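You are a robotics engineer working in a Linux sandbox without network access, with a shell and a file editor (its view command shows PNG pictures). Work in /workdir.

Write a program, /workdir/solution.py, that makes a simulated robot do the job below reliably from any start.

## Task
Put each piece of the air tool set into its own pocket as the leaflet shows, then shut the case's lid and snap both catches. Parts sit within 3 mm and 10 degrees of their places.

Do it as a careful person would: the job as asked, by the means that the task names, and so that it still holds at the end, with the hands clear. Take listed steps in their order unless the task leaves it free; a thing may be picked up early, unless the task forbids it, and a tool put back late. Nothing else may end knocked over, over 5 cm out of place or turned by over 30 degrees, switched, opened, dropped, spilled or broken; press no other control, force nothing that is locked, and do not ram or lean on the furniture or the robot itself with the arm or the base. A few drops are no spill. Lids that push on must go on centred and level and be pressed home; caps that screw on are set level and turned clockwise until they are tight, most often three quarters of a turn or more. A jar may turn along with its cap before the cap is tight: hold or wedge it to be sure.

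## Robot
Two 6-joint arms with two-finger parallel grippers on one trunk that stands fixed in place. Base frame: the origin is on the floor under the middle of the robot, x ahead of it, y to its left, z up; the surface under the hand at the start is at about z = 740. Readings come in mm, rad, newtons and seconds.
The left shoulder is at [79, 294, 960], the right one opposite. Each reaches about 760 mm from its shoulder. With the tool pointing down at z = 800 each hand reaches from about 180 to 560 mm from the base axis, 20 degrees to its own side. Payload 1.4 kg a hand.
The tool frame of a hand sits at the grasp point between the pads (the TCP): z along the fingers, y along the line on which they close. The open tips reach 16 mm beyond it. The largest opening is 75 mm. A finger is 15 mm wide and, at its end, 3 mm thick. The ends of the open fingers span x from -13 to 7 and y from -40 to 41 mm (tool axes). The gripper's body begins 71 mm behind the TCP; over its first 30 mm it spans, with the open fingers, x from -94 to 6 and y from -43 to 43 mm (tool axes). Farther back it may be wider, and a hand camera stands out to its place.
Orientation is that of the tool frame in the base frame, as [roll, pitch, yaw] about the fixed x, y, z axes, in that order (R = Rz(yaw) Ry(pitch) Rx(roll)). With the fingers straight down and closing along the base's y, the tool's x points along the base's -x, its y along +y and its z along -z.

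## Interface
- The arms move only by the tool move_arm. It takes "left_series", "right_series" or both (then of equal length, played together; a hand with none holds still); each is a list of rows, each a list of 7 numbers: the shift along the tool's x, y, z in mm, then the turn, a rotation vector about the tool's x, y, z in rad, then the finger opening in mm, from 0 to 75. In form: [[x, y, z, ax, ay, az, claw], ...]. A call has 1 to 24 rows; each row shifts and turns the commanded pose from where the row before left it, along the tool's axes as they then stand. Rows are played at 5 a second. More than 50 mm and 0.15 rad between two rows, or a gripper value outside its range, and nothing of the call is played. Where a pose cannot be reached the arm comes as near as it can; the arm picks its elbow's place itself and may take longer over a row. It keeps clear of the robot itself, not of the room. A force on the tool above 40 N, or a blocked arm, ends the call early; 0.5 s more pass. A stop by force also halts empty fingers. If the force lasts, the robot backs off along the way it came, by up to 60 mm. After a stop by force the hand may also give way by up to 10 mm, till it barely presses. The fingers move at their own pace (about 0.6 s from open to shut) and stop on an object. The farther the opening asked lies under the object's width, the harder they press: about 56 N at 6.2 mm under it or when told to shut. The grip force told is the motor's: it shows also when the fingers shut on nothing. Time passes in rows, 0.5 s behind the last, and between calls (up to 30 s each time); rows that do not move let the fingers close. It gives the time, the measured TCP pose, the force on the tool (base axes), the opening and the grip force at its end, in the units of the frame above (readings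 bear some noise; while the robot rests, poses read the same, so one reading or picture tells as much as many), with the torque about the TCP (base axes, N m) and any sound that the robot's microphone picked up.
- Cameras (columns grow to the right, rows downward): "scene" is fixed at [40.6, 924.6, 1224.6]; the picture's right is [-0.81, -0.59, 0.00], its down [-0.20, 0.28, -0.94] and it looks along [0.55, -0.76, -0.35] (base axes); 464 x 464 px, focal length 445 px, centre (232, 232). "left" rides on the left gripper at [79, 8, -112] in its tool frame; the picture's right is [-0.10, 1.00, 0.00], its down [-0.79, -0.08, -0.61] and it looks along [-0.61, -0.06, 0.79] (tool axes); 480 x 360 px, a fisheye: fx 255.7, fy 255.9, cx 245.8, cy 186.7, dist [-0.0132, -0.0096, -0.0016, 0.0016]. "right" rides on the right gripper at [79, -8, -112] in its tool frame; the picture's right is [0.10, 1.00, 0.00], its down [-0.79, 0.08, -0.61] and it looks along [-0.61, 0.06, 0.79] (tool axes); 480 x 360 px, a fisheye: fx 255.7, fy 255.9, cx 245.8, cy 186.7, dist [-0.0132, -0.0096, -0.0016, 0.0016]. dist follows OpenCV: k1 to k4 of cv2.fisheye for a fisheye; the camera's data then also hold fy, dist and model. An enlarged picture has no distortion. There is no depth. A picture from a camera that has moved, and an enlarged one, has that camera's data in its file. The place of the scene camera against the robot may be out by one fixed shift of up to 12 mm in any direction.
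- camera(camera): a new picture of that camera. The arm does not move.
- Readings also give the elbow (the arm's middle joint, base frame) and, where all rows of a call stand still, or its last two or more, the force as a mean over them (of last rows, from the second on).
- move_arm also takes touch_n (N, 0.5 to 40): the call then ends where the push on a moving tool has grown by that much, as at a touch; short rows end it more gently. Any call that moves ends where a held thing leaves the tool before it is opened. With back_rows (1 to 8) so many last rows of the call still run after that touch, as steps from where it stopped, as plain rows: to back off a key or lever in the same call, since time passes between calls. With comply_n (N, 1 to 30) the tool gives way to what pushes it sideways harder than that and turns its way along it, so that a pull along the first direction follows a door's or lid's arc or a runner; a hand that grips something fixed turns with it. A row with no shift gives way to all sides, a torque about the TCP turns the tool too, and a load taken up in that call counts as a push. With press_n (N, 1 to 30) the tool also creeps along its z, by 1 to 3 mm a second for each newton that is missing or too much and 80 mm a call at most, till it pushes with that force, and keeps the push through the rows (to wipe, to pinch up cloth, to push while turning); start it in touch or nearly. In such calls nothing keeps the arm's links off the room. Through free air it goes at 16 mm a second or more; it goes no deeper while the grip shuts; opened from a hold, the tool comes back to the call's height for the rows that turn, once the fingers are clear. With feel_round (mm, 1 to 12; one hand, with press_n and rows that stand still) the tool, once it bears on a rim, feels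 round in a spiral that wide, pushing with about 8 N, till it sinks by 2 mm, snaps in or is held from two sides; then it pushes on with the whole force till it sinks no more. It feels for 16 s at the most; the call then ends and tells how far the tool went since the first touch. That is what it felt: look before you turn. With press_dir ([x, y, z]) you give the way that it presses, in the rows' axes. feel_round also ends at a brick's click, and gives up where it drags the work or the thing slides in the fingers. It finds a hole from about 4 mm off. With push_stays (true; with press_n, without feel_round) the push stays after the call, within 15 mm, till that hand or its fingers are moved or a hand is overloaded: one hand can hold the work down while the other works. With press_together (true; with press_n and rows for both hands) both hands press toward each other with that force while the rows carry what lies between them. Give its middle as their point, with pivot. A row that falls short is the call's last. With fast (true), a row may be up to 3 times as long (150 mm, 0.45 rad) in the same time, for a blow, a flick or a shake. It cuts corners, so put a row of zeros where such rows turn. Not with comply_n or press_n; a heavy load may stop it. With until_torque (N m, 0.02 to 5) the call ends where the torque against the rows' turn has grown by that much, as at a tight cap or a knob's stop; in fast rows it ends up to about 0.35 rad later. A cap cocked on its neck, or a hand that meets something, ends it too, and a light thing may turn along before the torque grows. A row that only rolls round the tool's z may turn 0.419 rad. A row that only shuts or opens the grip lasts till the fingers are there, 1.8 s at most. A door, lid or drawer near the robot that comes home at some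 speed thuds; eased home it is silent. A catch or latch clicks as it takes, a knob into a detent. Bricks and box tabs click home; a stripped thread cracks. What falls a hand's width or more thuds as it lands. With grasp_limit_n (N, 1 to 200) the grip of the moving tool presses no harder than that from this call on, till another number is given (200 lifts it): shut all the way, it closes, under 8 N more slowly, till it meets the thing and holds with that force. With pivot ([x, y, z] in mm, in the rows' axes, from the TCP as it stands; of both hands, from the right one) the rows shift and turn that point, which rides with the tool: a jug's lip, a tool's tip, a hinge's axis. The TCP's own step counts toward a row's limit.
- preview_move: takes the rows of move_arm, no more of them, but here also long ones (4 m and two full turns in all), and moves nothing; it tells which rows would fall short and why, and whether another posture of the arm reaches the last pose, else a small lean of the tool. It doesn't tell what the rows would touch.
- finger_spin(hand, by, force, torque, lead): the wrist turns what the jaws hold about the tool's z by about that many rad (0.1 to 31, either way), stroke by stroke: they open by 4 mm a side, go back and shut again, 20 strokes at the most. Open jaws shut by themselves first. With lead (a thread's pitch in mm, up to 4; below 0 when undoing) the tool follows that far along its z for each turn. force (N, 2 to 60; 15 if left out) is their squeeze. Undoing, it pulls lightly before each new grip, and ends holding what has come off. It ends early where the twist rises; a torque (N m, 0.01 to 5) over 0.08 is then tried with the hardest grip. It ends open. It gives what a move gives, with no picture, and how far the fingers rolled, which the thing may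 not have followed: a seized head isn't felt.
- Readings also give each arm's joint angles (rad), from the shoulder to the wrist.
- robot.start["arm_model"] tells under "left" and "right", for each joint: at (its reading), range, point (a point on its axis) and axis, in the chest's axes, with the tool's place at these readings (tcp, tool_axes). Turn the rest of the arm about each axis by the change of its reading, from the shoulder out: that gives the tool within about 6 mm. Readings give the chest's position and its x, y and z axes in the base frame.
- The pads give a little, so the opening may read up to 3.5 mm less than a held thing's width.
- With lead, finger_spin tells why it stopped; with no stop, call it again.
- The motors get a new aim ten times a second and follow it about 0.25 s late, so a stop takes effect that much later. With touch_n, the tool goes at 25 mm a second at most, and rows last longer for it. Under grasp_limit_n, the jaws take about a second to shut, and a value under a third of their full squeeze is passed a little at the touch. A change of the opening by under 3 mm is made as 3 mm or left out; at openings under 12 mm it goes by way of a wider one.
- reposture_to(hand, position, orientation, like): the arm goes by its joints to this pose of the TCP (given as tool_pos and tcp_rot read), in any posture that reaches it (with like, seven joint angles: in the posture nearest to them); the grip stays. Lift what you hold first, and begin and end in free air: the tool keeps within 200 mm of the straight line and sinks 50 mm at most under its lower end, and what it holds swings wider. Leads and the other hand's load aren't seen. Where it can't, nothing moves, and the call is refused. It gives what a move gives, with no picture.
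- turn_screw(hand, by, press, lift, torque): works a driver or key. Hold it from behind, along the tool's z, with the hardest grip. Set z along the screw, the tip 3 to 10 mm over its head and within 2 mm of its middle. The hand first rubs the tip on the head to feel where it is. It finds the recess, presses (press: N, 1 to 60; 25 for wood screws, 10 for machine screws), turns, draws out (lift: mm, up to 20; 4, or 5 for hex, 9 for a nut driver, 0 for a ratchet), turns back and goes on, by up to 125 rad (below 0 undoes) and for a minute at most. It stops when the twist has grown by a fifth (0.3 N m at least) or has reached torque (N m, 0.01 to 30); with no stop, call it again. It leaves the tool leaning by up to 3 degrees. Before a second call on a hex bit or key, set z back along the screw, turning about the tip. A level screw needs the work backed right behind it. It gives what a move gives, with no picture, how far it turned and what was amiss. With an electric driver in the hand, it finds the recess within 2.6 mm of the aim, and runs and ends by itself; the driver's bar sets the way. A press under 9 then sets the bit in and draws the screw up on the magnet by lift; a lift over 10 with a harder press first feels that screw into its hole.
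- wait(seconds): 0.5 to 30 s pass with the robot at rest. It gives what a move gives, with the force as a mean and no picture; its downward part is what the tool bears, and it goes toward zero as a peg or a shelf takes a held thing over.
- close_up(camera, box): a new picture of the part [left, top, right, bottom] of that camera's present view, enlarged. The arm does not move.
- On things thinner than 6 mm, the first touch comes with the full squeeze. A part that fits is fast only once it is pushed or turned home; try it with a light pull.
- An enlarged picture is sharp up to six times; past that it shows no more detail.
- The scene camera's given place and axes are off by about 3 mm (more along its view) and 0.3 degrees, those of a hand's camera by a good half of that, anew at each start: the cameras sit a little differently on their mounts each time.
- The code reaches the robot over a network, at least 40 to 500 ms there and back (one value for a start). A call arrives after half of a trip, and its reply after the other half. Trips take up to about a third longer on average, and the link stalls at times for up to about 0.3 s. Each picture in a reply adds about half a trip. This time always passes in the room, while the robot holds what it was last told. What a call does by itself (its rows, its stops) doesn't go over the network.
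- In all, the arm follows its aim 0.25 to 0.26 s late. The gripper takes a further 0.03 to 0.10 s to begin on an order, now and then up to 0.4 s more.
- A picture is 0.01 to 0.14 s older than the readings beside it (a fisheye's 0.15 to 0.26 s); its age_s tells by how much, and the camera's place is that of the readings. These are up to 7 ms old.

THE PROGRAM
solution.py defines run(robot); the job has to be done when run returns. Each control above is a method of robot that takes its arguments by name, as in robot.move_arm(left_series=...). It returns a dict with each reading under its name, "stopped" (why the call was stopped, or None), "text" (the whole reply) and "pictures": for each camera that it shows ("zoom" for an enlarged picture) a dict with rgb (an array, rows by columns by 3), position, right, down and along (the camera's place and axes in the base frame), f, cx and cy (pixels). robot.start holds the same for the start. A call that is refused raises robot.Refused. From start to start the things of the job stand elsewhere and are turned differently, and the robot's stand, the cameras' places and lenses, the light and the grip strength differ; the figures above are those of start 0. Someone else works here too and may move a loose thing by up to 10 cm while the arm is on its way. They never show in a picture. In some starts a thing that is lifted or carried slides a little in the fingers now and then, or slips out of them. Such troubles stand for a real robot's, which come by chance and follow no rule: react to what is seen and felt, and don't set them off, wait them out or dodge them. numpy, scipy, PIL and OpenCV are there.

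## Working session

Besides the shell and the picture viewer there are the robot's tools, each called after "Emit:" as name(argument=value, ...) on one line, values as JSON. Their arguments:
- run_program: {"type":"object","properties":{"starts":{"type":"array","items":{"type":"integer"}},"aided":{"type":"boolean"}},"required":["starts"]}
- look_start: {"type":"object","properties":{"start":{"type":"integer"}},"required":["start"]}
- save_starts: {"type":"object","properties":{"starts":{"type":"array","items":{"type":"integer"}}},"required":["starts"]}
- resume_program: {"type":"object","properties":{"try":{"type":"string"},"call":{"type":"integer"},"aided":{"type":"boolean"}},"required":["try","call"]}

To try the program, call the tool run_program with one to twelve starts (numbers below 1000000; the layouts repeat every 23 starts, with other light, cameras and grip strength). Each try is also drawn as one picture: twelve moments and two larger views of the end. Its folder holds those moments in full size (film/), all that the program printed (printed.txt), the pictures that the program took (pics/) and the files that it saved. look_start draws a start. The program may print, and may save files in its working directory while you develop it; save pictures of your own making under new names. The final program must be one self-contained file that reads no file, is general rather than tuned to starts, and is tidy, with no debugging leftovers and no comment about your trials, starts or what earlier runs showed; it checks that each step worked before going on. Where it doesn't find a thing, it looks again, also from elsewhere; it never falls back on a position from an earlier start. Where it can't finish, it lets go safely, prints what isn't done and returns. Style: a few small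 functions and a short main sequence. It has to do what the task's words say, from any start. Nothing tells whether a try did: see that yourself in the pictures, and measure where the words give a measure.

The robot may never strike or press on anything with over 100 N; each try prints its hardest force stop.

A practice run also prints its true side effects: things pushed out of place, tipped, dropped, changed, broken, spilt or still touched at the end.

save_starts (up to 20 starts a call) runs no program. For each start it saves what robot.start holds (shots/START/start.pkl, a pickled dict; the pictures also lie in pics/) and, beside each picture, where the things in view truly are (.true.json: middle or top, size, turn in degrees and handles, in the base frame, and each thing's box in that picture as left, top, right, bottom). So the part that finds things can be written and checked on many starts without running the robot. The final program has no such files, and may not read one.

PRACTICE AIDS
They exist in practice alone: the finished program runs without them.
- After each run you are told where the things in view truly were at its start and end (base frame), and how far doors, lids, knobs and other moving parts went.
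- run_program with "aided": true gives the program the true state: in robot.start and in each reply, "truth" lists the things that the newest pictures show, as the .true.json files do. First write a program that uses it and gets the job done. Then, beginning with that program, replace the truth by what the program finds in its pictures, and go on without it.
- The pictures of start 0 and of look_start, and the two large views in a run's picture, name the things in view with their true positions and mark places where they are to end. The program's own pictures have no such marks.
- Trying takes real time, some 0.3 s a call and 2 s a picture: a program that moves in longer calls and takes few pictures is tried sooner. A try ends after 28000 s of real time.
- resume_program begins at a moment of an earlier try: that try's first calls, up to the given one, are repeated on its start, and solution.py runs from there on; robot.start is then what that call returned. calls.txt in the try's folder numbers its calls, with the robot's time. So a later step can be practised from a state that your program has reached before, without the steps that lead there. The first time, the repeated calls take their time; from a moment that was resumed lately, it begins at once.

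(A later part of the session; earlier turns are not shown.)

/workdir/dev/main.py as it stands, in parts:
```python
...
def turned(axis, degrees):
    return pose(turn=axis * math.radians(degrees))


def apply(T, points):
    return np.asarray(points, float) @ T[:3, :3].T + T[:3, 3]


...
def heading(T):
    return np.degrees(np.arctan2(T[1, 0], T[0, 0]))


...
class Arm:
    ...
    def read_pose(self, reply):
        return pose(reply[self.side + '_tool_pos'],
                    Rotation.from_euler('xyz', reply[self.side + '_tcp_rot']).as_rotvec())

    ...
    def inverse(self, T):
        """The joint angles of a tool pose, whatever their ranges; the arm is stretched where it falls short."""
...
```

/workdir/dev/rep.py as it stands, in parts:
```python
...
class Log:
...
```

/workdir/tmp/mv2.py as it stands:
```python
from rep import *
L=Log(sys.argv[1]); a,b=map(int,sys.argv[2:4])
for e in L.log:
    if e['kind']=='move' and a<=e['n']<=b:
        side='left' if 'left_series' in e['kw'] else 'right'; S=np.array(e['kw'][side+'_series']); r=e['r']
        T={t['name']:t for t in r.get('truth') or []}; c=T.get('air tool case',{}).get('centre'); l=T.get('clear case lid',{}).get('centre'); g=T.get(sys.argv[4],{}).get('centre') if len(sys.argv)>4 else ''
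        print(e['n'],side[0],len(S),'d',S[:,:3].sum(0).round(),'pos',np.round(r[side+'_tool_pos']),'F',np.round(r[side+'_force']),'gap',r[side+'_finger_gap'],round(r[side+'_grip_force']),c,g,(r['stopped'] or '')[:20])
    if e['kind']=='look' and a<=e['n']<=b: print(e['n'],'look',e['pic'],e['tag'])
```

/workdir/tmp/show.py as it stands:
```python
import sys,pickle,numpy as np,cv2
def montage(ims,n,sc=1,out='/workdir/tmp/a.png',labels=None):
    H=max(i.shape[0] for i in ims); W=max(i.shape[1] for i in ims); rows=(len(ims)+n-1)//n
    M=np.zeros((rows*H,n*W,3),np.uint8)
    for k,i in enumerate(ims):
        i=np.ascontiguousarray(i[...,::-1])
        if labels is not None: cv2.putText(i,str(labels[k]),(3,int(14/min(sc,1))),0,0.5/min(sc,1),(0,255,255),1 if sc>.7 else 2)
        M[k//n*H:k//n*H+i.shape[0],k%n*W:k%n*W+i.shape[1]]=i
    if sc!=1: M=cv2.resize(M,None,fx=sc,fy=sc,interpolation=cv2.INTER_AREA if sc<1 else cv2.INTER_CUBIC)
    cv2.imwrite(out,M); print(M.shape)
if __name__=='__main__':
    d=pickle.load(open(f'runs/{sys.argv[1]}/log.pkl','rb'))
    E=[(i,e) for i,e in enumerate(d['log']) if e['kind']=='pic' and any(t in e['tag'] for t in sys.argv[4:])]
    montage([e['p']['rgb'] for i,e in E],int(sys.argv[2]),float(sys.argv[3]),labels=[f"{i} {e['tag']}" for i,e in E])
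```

Emit:
resume_program(try="041_start24", call=450, aided=true)

```text
start 24: the program ran to its end; ended at 1164 s after 65 calls; force stops 0; side effects: none; picture: runs/043_start24/film.png
truly, at the start (base frame, mm): blow gun middle [652.0, 335.0, 751.0], turned 128.0 degrees; dial gauge middle [663.0, -10.0, 752.0], turned -78.0 degrees; thread tape roll middle [521.0, -217.0, 749.0], turned -163.0 degrees; tire chuck middle [369.0, 268.0, 749.0], turned -107.0 degrees; quick coupler middle [625.0, -122.0, 762.0], turned 101.0 degrees; hex reducer middle [561.0, -404.0, 755.0], turned -12.0 degrees; quick coupler middle [622.0, -395.0, 762.0], turned -26.0 degrees; hex reducer middle [346.0, -238.0, 755.0], turned 37.0 degrees; steel nipple middle [605.0, -195.0, 760.0], turned -5.0 degrees; steel nipple middle [354.0, 47.0, 760.0], turned 75.0 degrees; steel nipple middle [373.0, -100.0, 760.0], turned -105.0 degrees; tee connector middle [652.0, 494.0, 748.0], turned -143.0 degrees; elbow connector middle [446.0, 402.0, 748.0], turned -1.0 degrees; straight connector middle [492.0, 334.0, 748.0], turned -88.0 degrees; left case catch middle [396.0, 135.0, 757.0], turned to 60.0 degrees (shut 0.0, open 60.0); air tool case middle [502.0, 50.0, 752.0], turned -90.0 degrees
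truly, at the end (base frame, mm): blow gun middle [516.0, 99.0, 766.0], turned -94.0 degrees; dial gauge middle [516.0, -3.0, 766.0], turned -94.0 degrees; thread tape roll middle [522.0, -67.0, 767.0], turned -137.0 degrees; tire chuck middle [425.0, 116.0, 768.0], turned -94.0 degrees; quick coupler middle [625.0, -122.0, 762.0], turned 101.0 degrees; hex reducer middle [561.0, -404.0, 755.0], turned -12.0 degrees; quick coupler middle [622.0, -395.0, 762.0], turned -26.0 degrees; hex reducer middle [346.0, -238.0, 755.0], turned 37.0 degrees; steel nipple middle [418.0, 9.0, 774.0], turned 25.0 degrees; steel nipple middle [456.0, 6.0, 774.0], turned 26.0 degrees; steel nipple middle [439.0, 39.0, 774.0], turned -34.0 degrees; tee connector middle [503.0, 77.0, 767.0], turned -94.0 degrees; elbow connector middle [459.0, 77.0, 767.0], turned -94.0 degrees; straight connector middle [459.0, 139.0, 768.0], turned -94.0 degrees; right case catch middle [370.0, -40.0, 757.0], turned to 60.0 degrees (shut 0.0, open 60.0); air tool case middle [480.0, 38.0, 752.0], turned -94.0 degrees
truly, parts that move: left case catch turns from 0 (shut) to 60 (open) degrees: 60 at the start, 60 to 60 on the way, 60 at the end; clear case lid turns from 0 (shut) to 108 (open) degrees: 108 at the start, -0 to 108 on the way, 108 at the end; right case catch turns from 0 (shut) to 60 (open) degrees: 60 at the start, 60 to 60 on the way, 60 at the end
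SHORT a pose is out of reach [263.5 -61.2 840.6]
back [330.4 -61.  897.5]
SHORT a pose is out of reach [265.3 -62.6 839.4]
back [330.3 -61.5 899.6]
real 182.91 cpu 5.13 calls 437 pics 4
```

```bash
cd /workdir; export OMP_NUM_THREADS=1 OPENBLAS_NUM_THREADS=1; W=200 X="case met" ./n 043_start24 372 460 | grep -v "load pic"; ./py tmp/mv2.py 043_start24 375 382
```

```text
[374] RELOCATE pic 1 right met 0.92 [500.6 70.6] 1.12
[378] SWING right 108.00 8 gap 49.80
[386] DRAWN 80 of 80 [420.1 68.9] true [412.0, 41.0, 752.0]
[386] SWING right 8 2 gap 49.90
[387] SWING right 2 8 gap 50.10
[395] reply: stopped in row 9 (right hand): the held thing left the tool; the commanded pose is now the measured one ['stopped in row 9 (right hand): the held thing left the tool; the commanded pose i
[395] DRAWN 0 of 0 [500.1 70.5] true [475.0, 47.0, 752.0]
[395] SWING right 8 108.00 gap 28.50
[401] RELOCATE pic 2 right met 0.70 [484.6 73.2] 4.28
[404] RELOCATE pic 3 left met 0.80 [484.4 72.1] 4.11
[407] SWING left 0 8 gap 49.90
[413] DRAWN 80 of 80 [420.1 68.9] true None
[413] SWING left 8 2 gap 49.90
[414] SWING left 2 8 gap 50.10
[423] DRAWN 0 of 0 [500.1 70.5] true None
[423] SWING left 8 108.00 gap 49.80
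[429] RELOCATE pic 4 left met 0.95 [488.9 63.5] -0.61
[432] reply: None ["right hand out of reach, approached as far as the arm can: row 20 (row 20: the arm would meet the robot's body; short by 5.0 mm and 0.0 rad)"]
[433] REPOSTURE [263.4, -89.2, 836.2] [263.6, -89.4, 836.1] None
[433] SHORT a pose is out of reach [263.5 -61.2 840.6]
[434] back [330.4 -61. 897.5]
[435] reply: None ["right hand out of reach, approached as far as the arm can: row 19 (row 19: the arm would meet the robot's body; short by 4.0 mm and 0.0 rad)"]
[436] REPOSTURE [265.0, -90.6, 835.1] [265.0, -90.7, 835.0] None
[436] SHORT a pose is out of reach [265.3 -62.6 839.4]
[437] back [330.3 -61.5 899.6]
[437] real 182.91 cpu 5.13 calls 437 pics 4
375 r 15 d [-137.  -41.  163.] pos [626.  46. 956.] F [0. 0. 2.] gap 74.8 0 [491.0, 44.0, 752.0]  
376 r 10 d [-5. -5. 40.] pos [663.  39. 949.] F [-6. -4.  0.] gap 74.8 0 [491.0, 44.0, 752.0]  
377 r 3 d [10.  2.  1.] pos [663.  40. 942.] F [2. 1. 1.] gap 74.8 0 [491.0, 44.0, 752.0]  
378 r 3 d [0. 0. 0.] pos [664.  38. 940.] F [1. 1. 1.] gap 49.8 11 [491.0, 44.0, 752.0]  
379 r 24 d [ 147.    2. -190.] pos [422.  39. 868.] F [ 0. -0.  2.] gap 49.8 11 [491.0, 44.0, 752.0]  
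380 r 7 d [51.  2. 13.] pos [401.  39. 813.] F [-3. -2.  2.] gap 49.9 11 [491.0, 44.0, 752.0]  
381 r 3 d [0. 0. 0.] pos [401.  39. 813.] F [-3. -2.  1.] gap 49.7 36 [491.0, 44.0, 752.0]  
382 r 24 d [ 22.   4. -45.] pos [375.  40. 825.] F [ 3. -4. -2.] gap 49.7 36 [465.0, 42.0, 752.0]  
```

```bash
cd /workdir; export OMP_NUM_THREADS=1 OPENBLAS_NUM_THREADS=1; cat > tmp/p3.py <<'E'
from rep import *
import main
from main import *
L=Log(sys.argv[1]); a,b=map(int,sys.argv[2:4])
site,_=pickle.load(open('runs/040_start24/ck_372.pkl','rb'))
for e in L.log:
    if e['kind']=='move' and a<=e['n']<=b:
        side='left' if 'left_series' in e['kw'] else 'right'; arm=site.arms[side=='right']; r=e['r']
        arm.motors=arm.inverse(arm.read_pose(r)); arm.play=np.zeros(6); T=arm.tool; P=apply(T,(-1,0,11))
        t={x['name']:x for x in r.get('truth') or []}; c=t.get('air tool case'); l=t.get('clear case lid')
        print(e['n'],side[0],len(e['kw'][side+'_series']),'pinch',P.round(),'pitch',round(np.degrees(np.arctan2(T[2,0],-T[2,2]))),'yaw',round(heading(T@turned(Z,180))),'F',np.round(r[side+'_force']),'gap',r[side+'_finger_gap'],c and (c['centre'][:2],c['yaw']),l and l.get('angle',l['centre']))
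E
./py tmp/p3.py 043_start24 380 395; ./py tmp/p3.py 043_start24 408 423
```

```text
380 r 7 pinch [404.  69. 810.] pitch -55 yaw 2 F [-3. -2.  2.] gap 49.9 ([491.0, 44.0], -92.0) [497.0, 44.0, 805.0]
381 r 3 pinch [404.  69. 810.] pitch -55 yaw 2 F [-3. -2.  1.] gap 49.7 ([491.0, 44.0], -92.0) [497.0, 44.0, 805.0]
382 r 24 pinch [378.  70. 819.] pitch -44 yaw -1 F [ 3. -4. -2.] gap 49.7 ([465.0, 42.0], -93.0) [473.0, 42.0, 809.0]
383 r 20 pinch [352.  70. 817.] pitch -35 yaw -2 F [ 6.  0. -2.] gap 49.7 ([440.0, 42.0], -94.0) [447.0, 42.0, 808.0]
384 r 19 pinch [332.  67. 815.] pitch -34 yaw -2 F [ 9.  4. -3.] gap 49.7 ([420.0, 41.0], -94.0) [426.0, 40.0, 807.0]
385 r 16 pinch [324.  67. 814.] pitch -33 yaw -2 F [ 5. -0. -4.] gap 49.7 ([412.0, 41.0], -95.0) [419.0, 40.0, 806.0]
386 r 16 pinch [328.  67. 810.] pitch -25 yaw -1 F [-3. -3. -1.] gap 49.9 ([412.0, 41.0], -95.0) [418.0, 40.0, 805.0]
387 r 15 pinch [325.  68. 792.] pitch -22 yaw -1 F [-4. -3.  2.] gap 50.1 ([412.0, 41.0], -94.0) [415.0, 41.0, 796.0]
388 r 6 pinch [325.  68. 804.] pitch -25 yaw 0 F [ 2.  3. -2.] gap 49.9 ([412.0, 41.0], -94.0) [417.0, 41.0, 801.0]
389 r 3 pinch [325.  68. 804.] pitch -25 yaw 0 F [ 2.  2. -2.] gap 49.7 ([412.0, 41.0], -94.0) [417.0, 41.0, 801.0]
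390 r 24 pinch [361.  61. 806.] pitch -16 yaw 4 F [-11.  -4.   2.] gap 49.4 ([444.0, 42.0], -90.0) [449.0, 42.0, 803.0]
391 r 2 pinch [361.  61. 806.] pitch -16 yaw 4 F [-11.  -5.   3.] gap 49.4 ([444.0, 42.0], -90.0) [449.0, 42.0, 803.0]
392 r 23 pinch [385.  67. 805.] pitch -16 yaw 5 F [-8. -1.  4.] gap 49.4 ([468.0, 47.0], -89.0) [472.0, 47.0, 803.0]
393 r 20 pinch [393.  67. 806.] pitch -16 yaw 5 F [-12.  -5.   3.] gap 49.4 ([475.0, 47.0], -89.0) [480.0, 47.0, 803.0]
394 r 24 pinch [387.  68. 787.] pitch -28 yaw 9 F [-1.  2. -1.] gap 49.8 ([475.0, 47.0], -89.0) [476.0, 47.0, 793.0]
395 r 24 pinch [389.  78. 788.] pitch -34 yaw 9 F [-3. -0.  2.] gap 28.5 ([475.0, 47.0], -89.0) [476.0, 47.0, 792.0]
408 l 6 pinch [387.  64. 804.] pitch -52 yaw 5 F [ 4. -2. -3.] gap 49.9 None [480.0, 47.0, 803.0]
409 l 3 pinch [387.  64. 804.] pitch -52 yaw 5 F [ 4. -1. -4.] gap 49.7 None [480.0, 47.0, 803.0]
410 l 24 pinch [372.  63. 821.] pitch -42 yaw 6 F [ 3.  2. -2.] gap 49.7 None [466.0, 47.0, 812.0]
411 l 16 pinch [357.  62. 821.] pitch -35 yaw 5 F [ 5. -1. -3.] gap 49.7 None [452.0, 47.0, 812.0]
412 l 21 pinch [329.  62. 819.] pitch -35 yaw 5 F [ 7. -3. -2.] gap 49.7 None [425.0, 47.0, 810.0]
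413 l 18 pinch [330.  64. 809.] pitch -26 yaw 3 F [-2.  2.  0.] gap 49.9 None [422.0, 47.0, 805.0]
414 l 17 pinch [326.  64. 789.] pitch -23 yaw 2 F [-0. -0.  1.] gap 50.1 None [419.0, 47.0, 796.0]
415 l 6 pinch [328.  63. 806.] pitch -25 yaw 3 F [ 4. -1. -3.] gap 49.9 None [422.0, 47.0, 804.0]
416 l 3 pinch [328.  63. 806.] pitch -25 yaw 3 F [ 5. -3. -3.] gap 49.7 None [422.0, 47.0, 804.0]
417 l 24 pinch [360.  70. 801.] pitch -16 yaw -1 F [-12.   4.   3.] gap 49.7 None [450.0, 44.0, 801.0]
418 l 1 pinch [360.  70. 801.] pitch -16 yaw -1 F [-11.   3.   4.] gap 49.7 None [450.0, 44.0, 801.0]
419 l 23 pinch [387.  69. 799.] pitch -15 yaw -2 F [-11.   3.   3.] gap 49.4 None [477.0, 40.0, 800.0]
420 l 20 pinch [390.  69. 799.] pitch -15 yaw -2 F [-13.   2.   4.] gap 49.4 None [480.0, 39.0, 801.0]
421 l 24 pinch [385.  67. 782.] pitch -27 yaw -4 F [ 1. -2.  0.] gap 49.9 None [477.0, 40.0, 792.0]
422 l 24 pinch [386.  68. 782.] pitch -43 yaw -5 F [ 0. -3. -2.] gap 49.9 None [477.0, 40.0, 792.0]
423 l 11 pinch [386.  68. 791.] pitch -50 yaw -3 F [ 1. -2. -1.] gap 49.8 None [479.0, 40.0, 797.0]
```

```bash
cd /workdir && cat src/i_lid.py && cat dev/t_draw.py
```

```text
# ---------------------------------------------------------------- the lid and its catches

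TAB_PINCH = 12      # newtons, light enough for the tab to pivot
AJAR = 8            # degrees


def lid_strain(site, arm):
    """How awkward it is for an arm to swing the lid by its tab; infinite where it cannot."""
    room = min(arm.room(arm.inverse(site.tab_pose(angle))) for angle in np.linspace(0, LID_OPEN, 10))
    return 1 / room if room > 0.02 else np.inf


def lid_arms(site):
    return sorted(site.arms, key=lambda arm: lid_strain(site, arm))


def take_lid(site, arm):
    arm.opening = 75
    relocate_case(site, arm)
    T = site.tab_pose(site.lid)
    travel(site, arm, T @ pose(Z * -35))
    for aim in (T, T @ pose((5, 0, 6))):        # a stretched arm tends to end high and short
        arm.line(aim, 6, still=1)
        if distance(arm.tool, aim) > 4:
            arm.nudge((aim - arm.tool)[:3, 3])
        arm.jaws(0, grasp_limit_n=TAB_PINCH)
        if abs(arm.gap - TAB_WIDTH) < 4:
            site.holder = arm
            return
        arm.jaws(75)
    arm.line(T @ pose(Z * -35), 8)
    raise Trouble('the jaws missed the tab of the lid')


def swing_lid(site, angle):
    """Swing the held lid to an angle; the last of its way down is slow."""
    if angle < AJAR < site.lid:
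        swing_lid(site, AJAR)
    arm, angles = site.holder, np.linspace(site.lid, angle, 15)
    park(site, site.other(arm))
    stopped = arm.follow([arm.inverse(site.tab_pose(a)) for a in angles[1:]], 2.5 if angle < AJAR else 12, still=1)
    site.lid = max(min(angles, key=lambda a: distance(site.tab_pose(a), arm.tool)) if stopped else angle, 0)
    check(stopped)


def can_draw(site, arm, way):
    """Whether an arm can still work the lid with the case drawn that far, and nothing lies in the way."""
    trial = site.supposing(way)
    passed = [blend(site.case, trial.case, step / 8) for step in range(1, 9)]
    return way == site.drawn or (
        trial.case[0, 3] > 400 and lid_strain(trial, arm) < np.inf
        and all(TRAY.apart(apply(inv(case) @ part.pose, part.kind.skin)) > 3 for case in passed for part in site.loose))


def draw_case(site, way):
    """Slide the case by the tab of its lid till it is drawn that far; 0 puts it back in its place."""
    arm = site.holder
    if way != site.drawn and can_draw(site, arm, way):
        swing_lid(site, AJAR)       # the soft arm dips as it pushes, and must not bear down on the case
        arm.jaws(0, grasp_limit_n=40)
        site.move_case(site.supposing(way).case)
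        site.drawn, aim = way, site.tab_pose(AJAR)
        for _ in range(3):
            check(arm.line(aim, 4, still=4, grasp_limit_n=40))
            lag = (site.tab_pose(AJAR) - arm.tool)[:3, 3] * (1, 1, 0)
            if norm(lag) < 7:
                break
            aim = pose(0.7 * lag) @ aim
        arm.line(site.tab_pose(AJAR), 4, grasp_limit_n=TAB_PINCH)


def leave_lid(site):
    arm, site.holder = site.holder, None
    arm.jaws(75)
    arm.line(arm.tool @ pose(Z * -35) if site.lid else pose((-10, 0, 45)) @ arm.tool, 8)


def open_lid(site):
    draw_case(site, 0)
    swing_lid(site, LID_OPEN)
    leave_lid(site)


def shut_lid(site):
    if site.lid:
        take_lid(site, lid_arms(site)[0])
        draw_case(site, 0)
        swing_lid(site, -2.5)
        leave_lid(site)


def snap(site, arm, catch):
    """Push a catch's lever up and home with the flat of the shut fingers."""
    shut_lid(site)
    relocate_case(site, arm)
    if site.lid:
        raise Trouble('the lid is not shut')
    fingers = turned(Y, -np.interp(site.case[0, 3], (410, 460), (28, 38))) @ hand((0, 0, 0), -90 * arm.sign)
    at = lambda x, z: site.case @ catch @ pose((x, 0, z)) @ fingers @ pose((1, 0, -16))
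    arm.jaws(0)
    travel(site, arm, at(-45, 40))
    arm.lower(at(-45, 7))
    arm.follow([arm.inverse(at(x, z)) for x, z in ((-28, 8), (-17, 14), (-4, 21))], 4, still=2)
    for _ in range(4):
        if not arm.clicked:
            arm.nudge(4 * site.case[:3, 0])
    snapped = arm.clicked
    arm.line(at(-30, 55), 8)
    arm.opening = 75
    if not snapped:
        raise Trouble('a catch did not click')
"""draw and push back with both arms, then fetch the gauge"""
from hook import *
from main import *
import main
def go(robot):
    site=restore(robot,'036_start24','372')
    site.case=site.home=pose((500.1,70.5,764))@turned(Z,1.16)
    for a in site.arms: a.motors=a.inverse(a.read_pose(robot.start)); a.command=a.motors.copy(); a.gap=a.opening=75
    for arm in site.arms[::-1]:
        take_lid(site,arm); draw_case(site,80); swing_lid(site,2); open_lid(site); relocate_case(site,arm)
    park(site,arm); arm=site.arms[1]; travel(site,arm,hand((330,-60,900),0,-40))
    for i in range(2):
        say('SHORT',arm.line(hand((230,-60,810),0,-40),5),arm.tool[:3,3],show=True); arm.line(hand((330,-60,900),0,-40),10,still=2); say('back',arm.tool[:3,3],show=True)
run=wrap(go)
```

```bash
cd /workdir && cat src/j_main.py && cat src/d_arm.py
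```

```text
# ---------------------------------------------------------------- the job

def put_away(site, arm, way):
    """Put the load down at the end of a way, or of the next best one that the grip allows."""
    part = arm.load
    for way, margin in itertools.product(WAYS[WAYS.index(way):], (0.5, -2)):
        option = chooser(site, part, way)(replace(arm.grasp, hold=inv(arm.grip), margin=margin), np.inf)
        if option and way == POCKET:
            insert(site, arm, option[1])
            arm.jaws(75)
            return confirm(site, arm, part)
        if option:
            return set_down(site, arm, option[1])
    raise Trouble(f'no place to put the {part.kind.name} down')


def transfer(site, parts, ways):
    """Move one of the parts along the best of the ways that any can take. Gives whether there was such a way."""
    for way, part in itertools.product(ways, parts):
        grasp = best_grasp(site, part, way)
        if grasp:
            if fetch(site, part, grasp):
                put_away(site, grasp.arm, way)
            return True
    return False


def within_reach(site, part):
    return any(can_take(site, part, grasp) for _, grasp in grasps(site, part))


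def way_out(site, part, holders):
    """How to get at a part behind the case with some reach to spare: (holder, lid angle, draw, way), or None."""
    best, least = None, np.inf
    for (angle, draw), way, holder in itertools.product(((15, 0), (2, 0), (2, 40), (2, 80)), WAYS[1:3], holders):
        trial = site.supposing(draw, lid=angle, holder=holder)
        grasp = least > 3 and can_draw(site, holder, draw) and best_grasp(trial, part, way)
        if grasp and (cost := strain(grasp.arm, part.pose @ grasp.hold) + site.whim()) < least - 0.5:
            best, least = (holder, angle, draw, way), cost
    return best


def fetch_from_behind(site, part):
    """With the lid lowered by one hand, let the other bring out a part and all others that the lid is in the way of.

    Gives whether that may help.
    """
    plan = way_out(site, part, lid_arms(site)[::-1 if site.stalls % 2 else 1])
    if not plan:
        return False
    blocked = [other for other in site.loose if other is not part and not within_reach(site, other)]
    take_lid(site, plan[0])
    for _ in range(3):
        holder, angle, draw, way = plan
        draw_case(site, draw)
        swing_lid(site, angle)
        transfer(site, [part], [way])
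        plan = part in site.loose and way_out(site, part, [holder])
        if not plan:
            break
    for other in blocked * 2:
        if other in site.loose:
            transfer(site, [other], [way])
    open_lid(site)
    relocate_case(site, holder)
    return True


def peek(site):
    take_lid(site, lid_arms(site)[0])
    swing_lid(site, 15)
    look_behind(site, site.other(site.holder))
    open_lid(site)


def search(site, kind):
    """Look for a missing part: round where it last was, then standing anywhere, then lying anywhere."""
    missing, tiles = site.missing(kind), block((300, 480, 660), range(-540, 541, 180), [TABLE + 10])
    steps = [lambda: survey(site, -150), lambda: peek(site), lambda: survey(site, 100), lambda: hunt(site, kind, tiles)]
    lost = [part for part in site.handled if part.kind is kind and part not in site.loose + site.packed]
    if lost:
        last = np.array([*lost[-1].middle[:2], site.floor(lost[-1].middle) + 8])
        foam = apply(site.case, block((-55, 0, 55), (-105, -35, 35, 105), [8]))
        near, foam = (sorted(points, key=lambda point: norm(point - last)) for points in (tiles, foam))
        steps = [lambda: inspect(site, kind, last), lambda: hunt(site, kind, [last, *near[:4]]),
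                 lambda: any(inspect(site, kind, spot) for spot in foam if norm(spot - last) < 200),
                 lambda: hunt(site, kind, near[4:9]), *steps]
    for step in steps:
        step()
        if site.missing(kind) < missing:
            site.handled = [part for part in site.handled if part not in lost[-1:]]
            return
    raise Trouble(f'the {kind.name} was not found')


def advance(site, kind):
    """Bring a part of the kind into its pocket, or one step nearer to it."""
    if site.missing(kind):
        return search(site, kind)
    parts = [part for part in site.loose if part.kind is kind]
    parts = [part for part in parts if not part.stands] or parts
    part = parts[0]
    crowd = [other for other in site.loose
             if other is not part and norm(other.middle - part.middle) < kind.radius + other.kind.radius + 25]
    if not (transfer(site, parts, WAYS) or part.stands and fetch_from_behind(site, part)
            or transfer(site, crowd, WAYS[1:])):
        inward = unit((site.nearest_arm(part.middle).base - part.middle) * (1, 1, 0))
        part.pose = pose(6 * inward) @ part.pose        # from close by it may look nearer


def pack(site, kind):
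    for _ in range(6 + 4 * len(kind.seats)):
        if site.counts()[kind]:
            advance(site, kind)
    if site.counts()[kind]:
        raise Trouble(f'the {kind.name} cannot be brought to its pocket')


def pack_again(site):
    """Look at every pocket, and put right what has come out of place."""
    review(site)
    for kind in KINDS:
        pack(site, kind)


def recover(site):
    """Get the hands clear and empty, the case's place known and, while there is more to pack, the lid open."""
    if site.holder and site.holder.gap < TAB_WIDTH - 6:
        leave_lid(site)
        site.lid = LID_OPEN
    for arm in site.free_arms():
        if arm.tool[2, 3] < TABLE + 120:
            arm.line(raised(arm.tool, 50), 8)
    if not site.holder:
        relocate_case(site, min(site.arms, key=lambda arm: distance(arm.tool, site.case)))
    for arm in site.arms:
        if arm.load:
            put_away(site, arm, WAYS[1])
    if not site.holder and not site.lid and any(site.counts().values()):
        take_lid(site, lid_arms(site)[0])
    if site.holder:
        open_lid(site)


def insist(site, step, *args):
    """Do a step, trying again after trouble. Gives whether it is done."""
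    for attempt in range(7):
        try:
            if attempt and site.home is not None:
                recover(site)
            step(site, *args)
            return True
        except Trouble as trouble:
            print(f'Setback: {trouble}.')
    return False


def withdraw(site):
    """Let go of everything and take the hands away, as far as that can be done."""
    with contextlib.suppress(Trouble):
        if site.holder or any(arm.load for arm in site.arms):
            recover(site)
    for arm in site.arms:
        with contextlib.suppress(Trouble):
            if arm.load:
                arm.line(raised(arm.tool, TABLE - arm.tool[2, 3]), 5, touch_n=15)
                release(arm)
            if arm is site.holder:
                leave_lid(site)
            if site.case is not None:
                park(site, arm)


def run(robot):
    site = Site([Arm(robot, side) for side in ('left', 'right')])
    steps = [('find the case', calibrate), ('find the parts', survey),
             *((f'pack the {kind.name}', pack, kind) for kind in KINDS),
             ('check the pockets', pack_again), ('shut the lid', shut_lid),
             *((f'snap the {arm.side} catch', snap, arm, catch) for arm, catch in zip(site.arms, CATCHES))]
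    while steps and insist(site, *steps[0][1:]):
        del steps[0]
    withdraw(site)
    print('Not done: ' + ', '.join(step[0] for step in steps) if steps else 'The case is packed, shut and snapped.')

# ---------------------------------------------------------------- arms

JOINT_RANGE = np.array([(-2.5, 2.9), (-1.45, 1.97), (0.42, 2.95), (-1.45, 1.45), (0.15, 3.0), (-1.98, 1.98)])
SAG = np.radians([0, 0.7, 0.5, 6, -4, 0])                       # bend of each joint per unit of gravity_load
BACKLASH = np.radians([0.155, 0.05, 0.02, 0.03, 0.05, 0.05])    # half the play between a motor and its link
DRAG = np.radians([0.36, 0.6, 0.45, 0.32, 0.26, 0.3])           # how far a moving link trails its command
LEVER = np.array([450, 450, 350, 240, 170, 70])                 # mm that a joint moves the load per radian
WRIST = np.array([-44, 0, -166.3])                              # where the last two axes meet, in the tool frame


def gravity_load(q):
    forearm = q[1] + q[2] - np.pi / 2
    wrist = 0.153 * math.cos(forearm + q[3])
    elbow = wrist + 0.456 * math.cos(forearm) + 0.112 * math.sin(forearm)
    return np.array([0, elbow + 0.828 * math.sin(q[1]), elbow, wrist, -0.078 * math.cos(q[4]), 0])


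def camera_pose(picture):
    axes = np.c_[picture['right'], picture['down'], picture['along']]
    return pose(picture['position'], Rotation.from_matrix(axes).as_rotvec())


class Arm:
    """One arm with its gripper and camera. Joint angles q are true ones; only the motors' are read and commanded."""

    def __init__(self, robot, side):
        self.robot, self.side, self.sign = robot, side, 1 if side == 'left' else -1
        self.base = np.array([60, 300 * self.sign, 960.0])
        self.lens = robot.start['pictures'][side]
        self.given_mount = inv(self.read_pose(robot.start)) @ camera_pose(self.lens)
        self.errors = np.zeros(12)      # of the joints' zeros and of the camera's mount
        self.motors = self.inverse(self.read_pose(robot.start))
        self.command = self.motors.copy()
        self.play = np.zeros(6)
        self.gap, self.opening = robot.start[side + '_finger_gap'], 75.0
        self.load = None                # the part in the jaws
        self.grip = None                # its pose in the tool frame
        self.grasp = None               # how it was taken
        self.sinks = 1.0                # how much too deep the fingers tend to go down on a part
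        self.clicked = False            # whether the last move made a catch click

    def call(self, control, **arguments):
        try:
            return getattr(self.robot, control)(**arguments)
        except self.robot.Refused as refusal:
            raise Trouble(f'the robot refused a call: {refusal}') from refusal

    def read_pose(self, reply):
        return pose(reply[self.side + '_tool_pos'],
                    Rotation.from_euler('xyz', reply[self.side + '_tcp_rot']).as_rotvec())

    def frames(self, q):
        """Frames of the elbow, the wrist and the tool."""
        shoulder = pose(self.base, Z * -self.sign * q[0]) @ pose(X * 20, Y * q[1])
        elbow = shoulder @ pose(Z * 264, Y * (q[2] - np.pi / 2))
        wrist = elbow @ pose((245, 0, 60), Y * (q[3] - np.pi / 2))
        flange = wrist @ pose(Z * -74, X * self.sign * (q[4] - np.pi / 2)) @ pose(turn=Z * self.sign * q[5])
        return elbow, wrist, flange @ turned(Y, 180) @ pose(-WRIST)

    def forward(self, q):
        return self.frames(q)[2]

    def inverse(self, T):
        """The joint angles of a tool pose, whatever their ranges; the arm is stretched where it falls short."""
        x, y, z = (apply(T, WRIST) - self.base).tolist()
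        azimuth = math.atan2(y, x)
        R = (pose(turn=(0, 0, -azimuth)) @ T).tolist()
        pitch, roll, spin = math.atan2(-R[0][2], -R[2][2]), math.asin(R[1][2]), math.atan2(-R[1][0], R[1][1])
        out, up = math.hypot(x, y) - 20 + 74 * math.sin(pitch), z + 74 * math.cos(pitch)
        upper, lower = 264, math.hypot(245, 60)
        bend = math.acos(min(max((out ** 2 + up ** 2 - upper ** 2 - lower ** 2) / (2 * upper * lower), -1), 1))
        shoulder = math.atan2(out, up) - math.atan2(lower * math.sin(bend), upper + lower * math.cos(bend))
        elbow = bend + math.atan2(60, 245)
        return np.array([-self.sign * azimuth, shoulder, elbow, pitch + math.pi - shoulder - elbow,
                         math.pi / 2 + self.sign * roll, self.sign * spin])

    def motors_for(self, q):
        return q - self.errors[:6] - SAG * gravity_load(q)

    def room(self, q):
        """The least angle that any joint has left before its stop or the arm's full stretch."""
        motors = self.motors_for(q)
        return min(*(motors - JOINT_RANGE[:, 0]), *(JOINT_RANGE[:, 1] - motors), q[2] - JOINT_RANGE[2, 0])

    @property
    def bent(self):
        """The joint angles but for the errors of their zeros."""
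        return self.motors + self.play + SAG * gravity_load(self.motors + self.errors[:6])

    @property
    def q(self):
        return self.bent + self.errors[:6]

    @property
    def tool(self):
        return self.forward(self.q)

    @property
    def mount(self):
        return self.given_mount @ pose(self.errors[6:9], self.errors[9:])

    def give_up_aim(self, reply):
        """After a row fell short, let the command be the measured pose, as it is after other stops. Gives why."""
        with contextlib.suppress(Trouble):
            self.call('reposture_to', hand=self.side, position=reply[self.side + '_tool_pos'],
                      orientation=reply[self.side + '_tcp_rot'], like=reply[self.side + '_joint angles'])
        return 'a pose is out of reach'

    def run(self, commands, still=0, **options):
        """Play commanded motor angles, one a row. Gives why the move stopped early, or None."""
        rows = []
        for a, b in itertools.pairwise(map(self.forward, (self.command, *commands))):
            count = int(max(norm(twist(inv(a) @ b).reshape(2, 3), axis=1) / (48, 0.14))) + 1
            rows += [twist(inv(blend(a, b, i / count)) @ blend(a, b, (i + 1) / count)) for i in range(count)]
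        stretched = still and commands and commands[-1][2] < 0.72        # there the elbow is slow to come to rest
        rows += [np.zeros(6)] * (still + 5 if stretched else still)
        self.clicked = False
        for first in range(0, len(rows), 24):
            series = [[*map(float, row), float(self.opening)] for row in rows[first:first + 24]]
            reply = self.call('move_arm', **{self.side + '_series': series}, **options)
            stopped = reply['stopped'] or ('out of reach' in reply['text'] and self.give_up_aim(reply))
            self.clicked |= 'click' in str(reply.get('heard'))
            if stopped:
                break
        before, self.motors = self.motors, self.inverse(self.read_pose(reply))
        self.gap = reply[self.side + '_finger_gap']
        self.play = np.clip(self.play - (self.motors - before), -BACKLASH, BACKLASH)
        self.command = self.motors.copy() if stopped else [self.command, *commands][-1]
        if self.load and (self.gap < max(self.grasp.width - 7, 3) or 'left the tool' in str(stopped)):
            part, self.load = self.load, None
            part.pose = self.tool @ self.grip
            raise Trouble(f'the {part.kind.name} slipped out of the jaws')
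        return stopped

    def follow(self, path, pace=35, **options):
        """Go through joint angles with a gentle start and end, in rows of at most pace mm that lead the friction."""
        path = [self.q, *path]
        fine = np.vstack([np.linspace(a, b, 8, endpoint=False) for a, b in zip(path, path[1:])] + path[-1:])
        steps = np.array([twist(inv(a) @ b) for a, b in itertools.pairwise(map(self.forward, fine))])
        run = np.r_[0, np.cumsum(np.maximum(norm(steps[:, :3], axis=1), norm(steps[:, 3:], axis=1) * 320) / pace)]
        rows = np.arange(int(run[-1]) + 3)
        marks = np.cumsum(np.minimum(np.minimum(rows, rows[::-1]) + 1, 3))
        commands, last, lead = [], path[0], self.command - self.motors_for(path[0])
        for q in np.array([np.interp(marks * run[-1] / marks[-1], run, joint) for joint in fine.T]).T:
            last, lead = q, np.clip(lead + 3 * (q - last), -DRAG, DRAG)
            commands.append(self.motors_for(q) + lead)
        return self.run(commands, **options)

    def line(self, T, pace=15, **options):
        """Move the tool straight to a pose."""
        n = int(distance(self.tool, T) / 15) + 1
        return self.follow([self.inverse(blend(self.tool, T, (i + 1) / n)) for i in range(n)], pace, **options)

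    def lower(self, T, **options):
        """Come down slowly onto a pose; where the readings then show a miss, rise and aim off by it.

        The options hold for the first descent only, since friction in turning round feels like a touch.
        """
        aim, tolerance = T, 2 if self.inverse(T)[2] > 0.6 else 5      # a stretched arm corrects erratically
        for _ in range(3):
            stopped = self.follow([self.inverse(raised(aim, 10)), self.inverse(aim)], 2.2, still=1, **options)
            if stopped or distance(self.tool, T) < tolerance:
                break
            aim, options = pose(0.8 * (T - self.tool)[:3, 3]) @ aim, {}
        return stopped

    def nudge(self, shift):
        """Shift the command rather than the aim, so that small steps add up until the friction gives."""
        return self.run([self.command + self.inverse(pose(shift) @ self.tool) - self.q], still=2)

    def jaws(self, opening, **options):
        self.opening = float(np.clip(opening, 0, 75))
        return self.run([], still=3, **options)

    def screens(self):
        """The gripper and its load, as things that block the camera's view."""
        solids = PALM[:1] + [finger for solid in FINGER for finger in both_fingers(solid, self.gap)]
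        screens = [(Shape(*((BLACK, solid) for solid in solids)), self.tool)]
        return screens + ([(self.load.kind.shape, self.tool @ self.grip)] if self.load else [])

    def look(self, point=None, radius=0):
        """A picture: of the whole view, or enlarged round a point."""
        camera = self.tool @ self.mount
        if point is None:
            return View(self.call('camera', camera=self.side)['pictures'][self.side], camera, self.screens())
        whole = View(self.lens, camera)
        half = np.clip(self.lens['f'] * np.arctan2(radius, norm(point - whole.eye)), 30, 150)
        middle = np.clip(whole.project(point), half, whole.size - half)
        box = [int(v) for v in np.r_[middle - half, middle + half]]
        return View(self.call('close_up', camera=self.side, box=box)['pictures']['zoom'], camera, self.screens())
```

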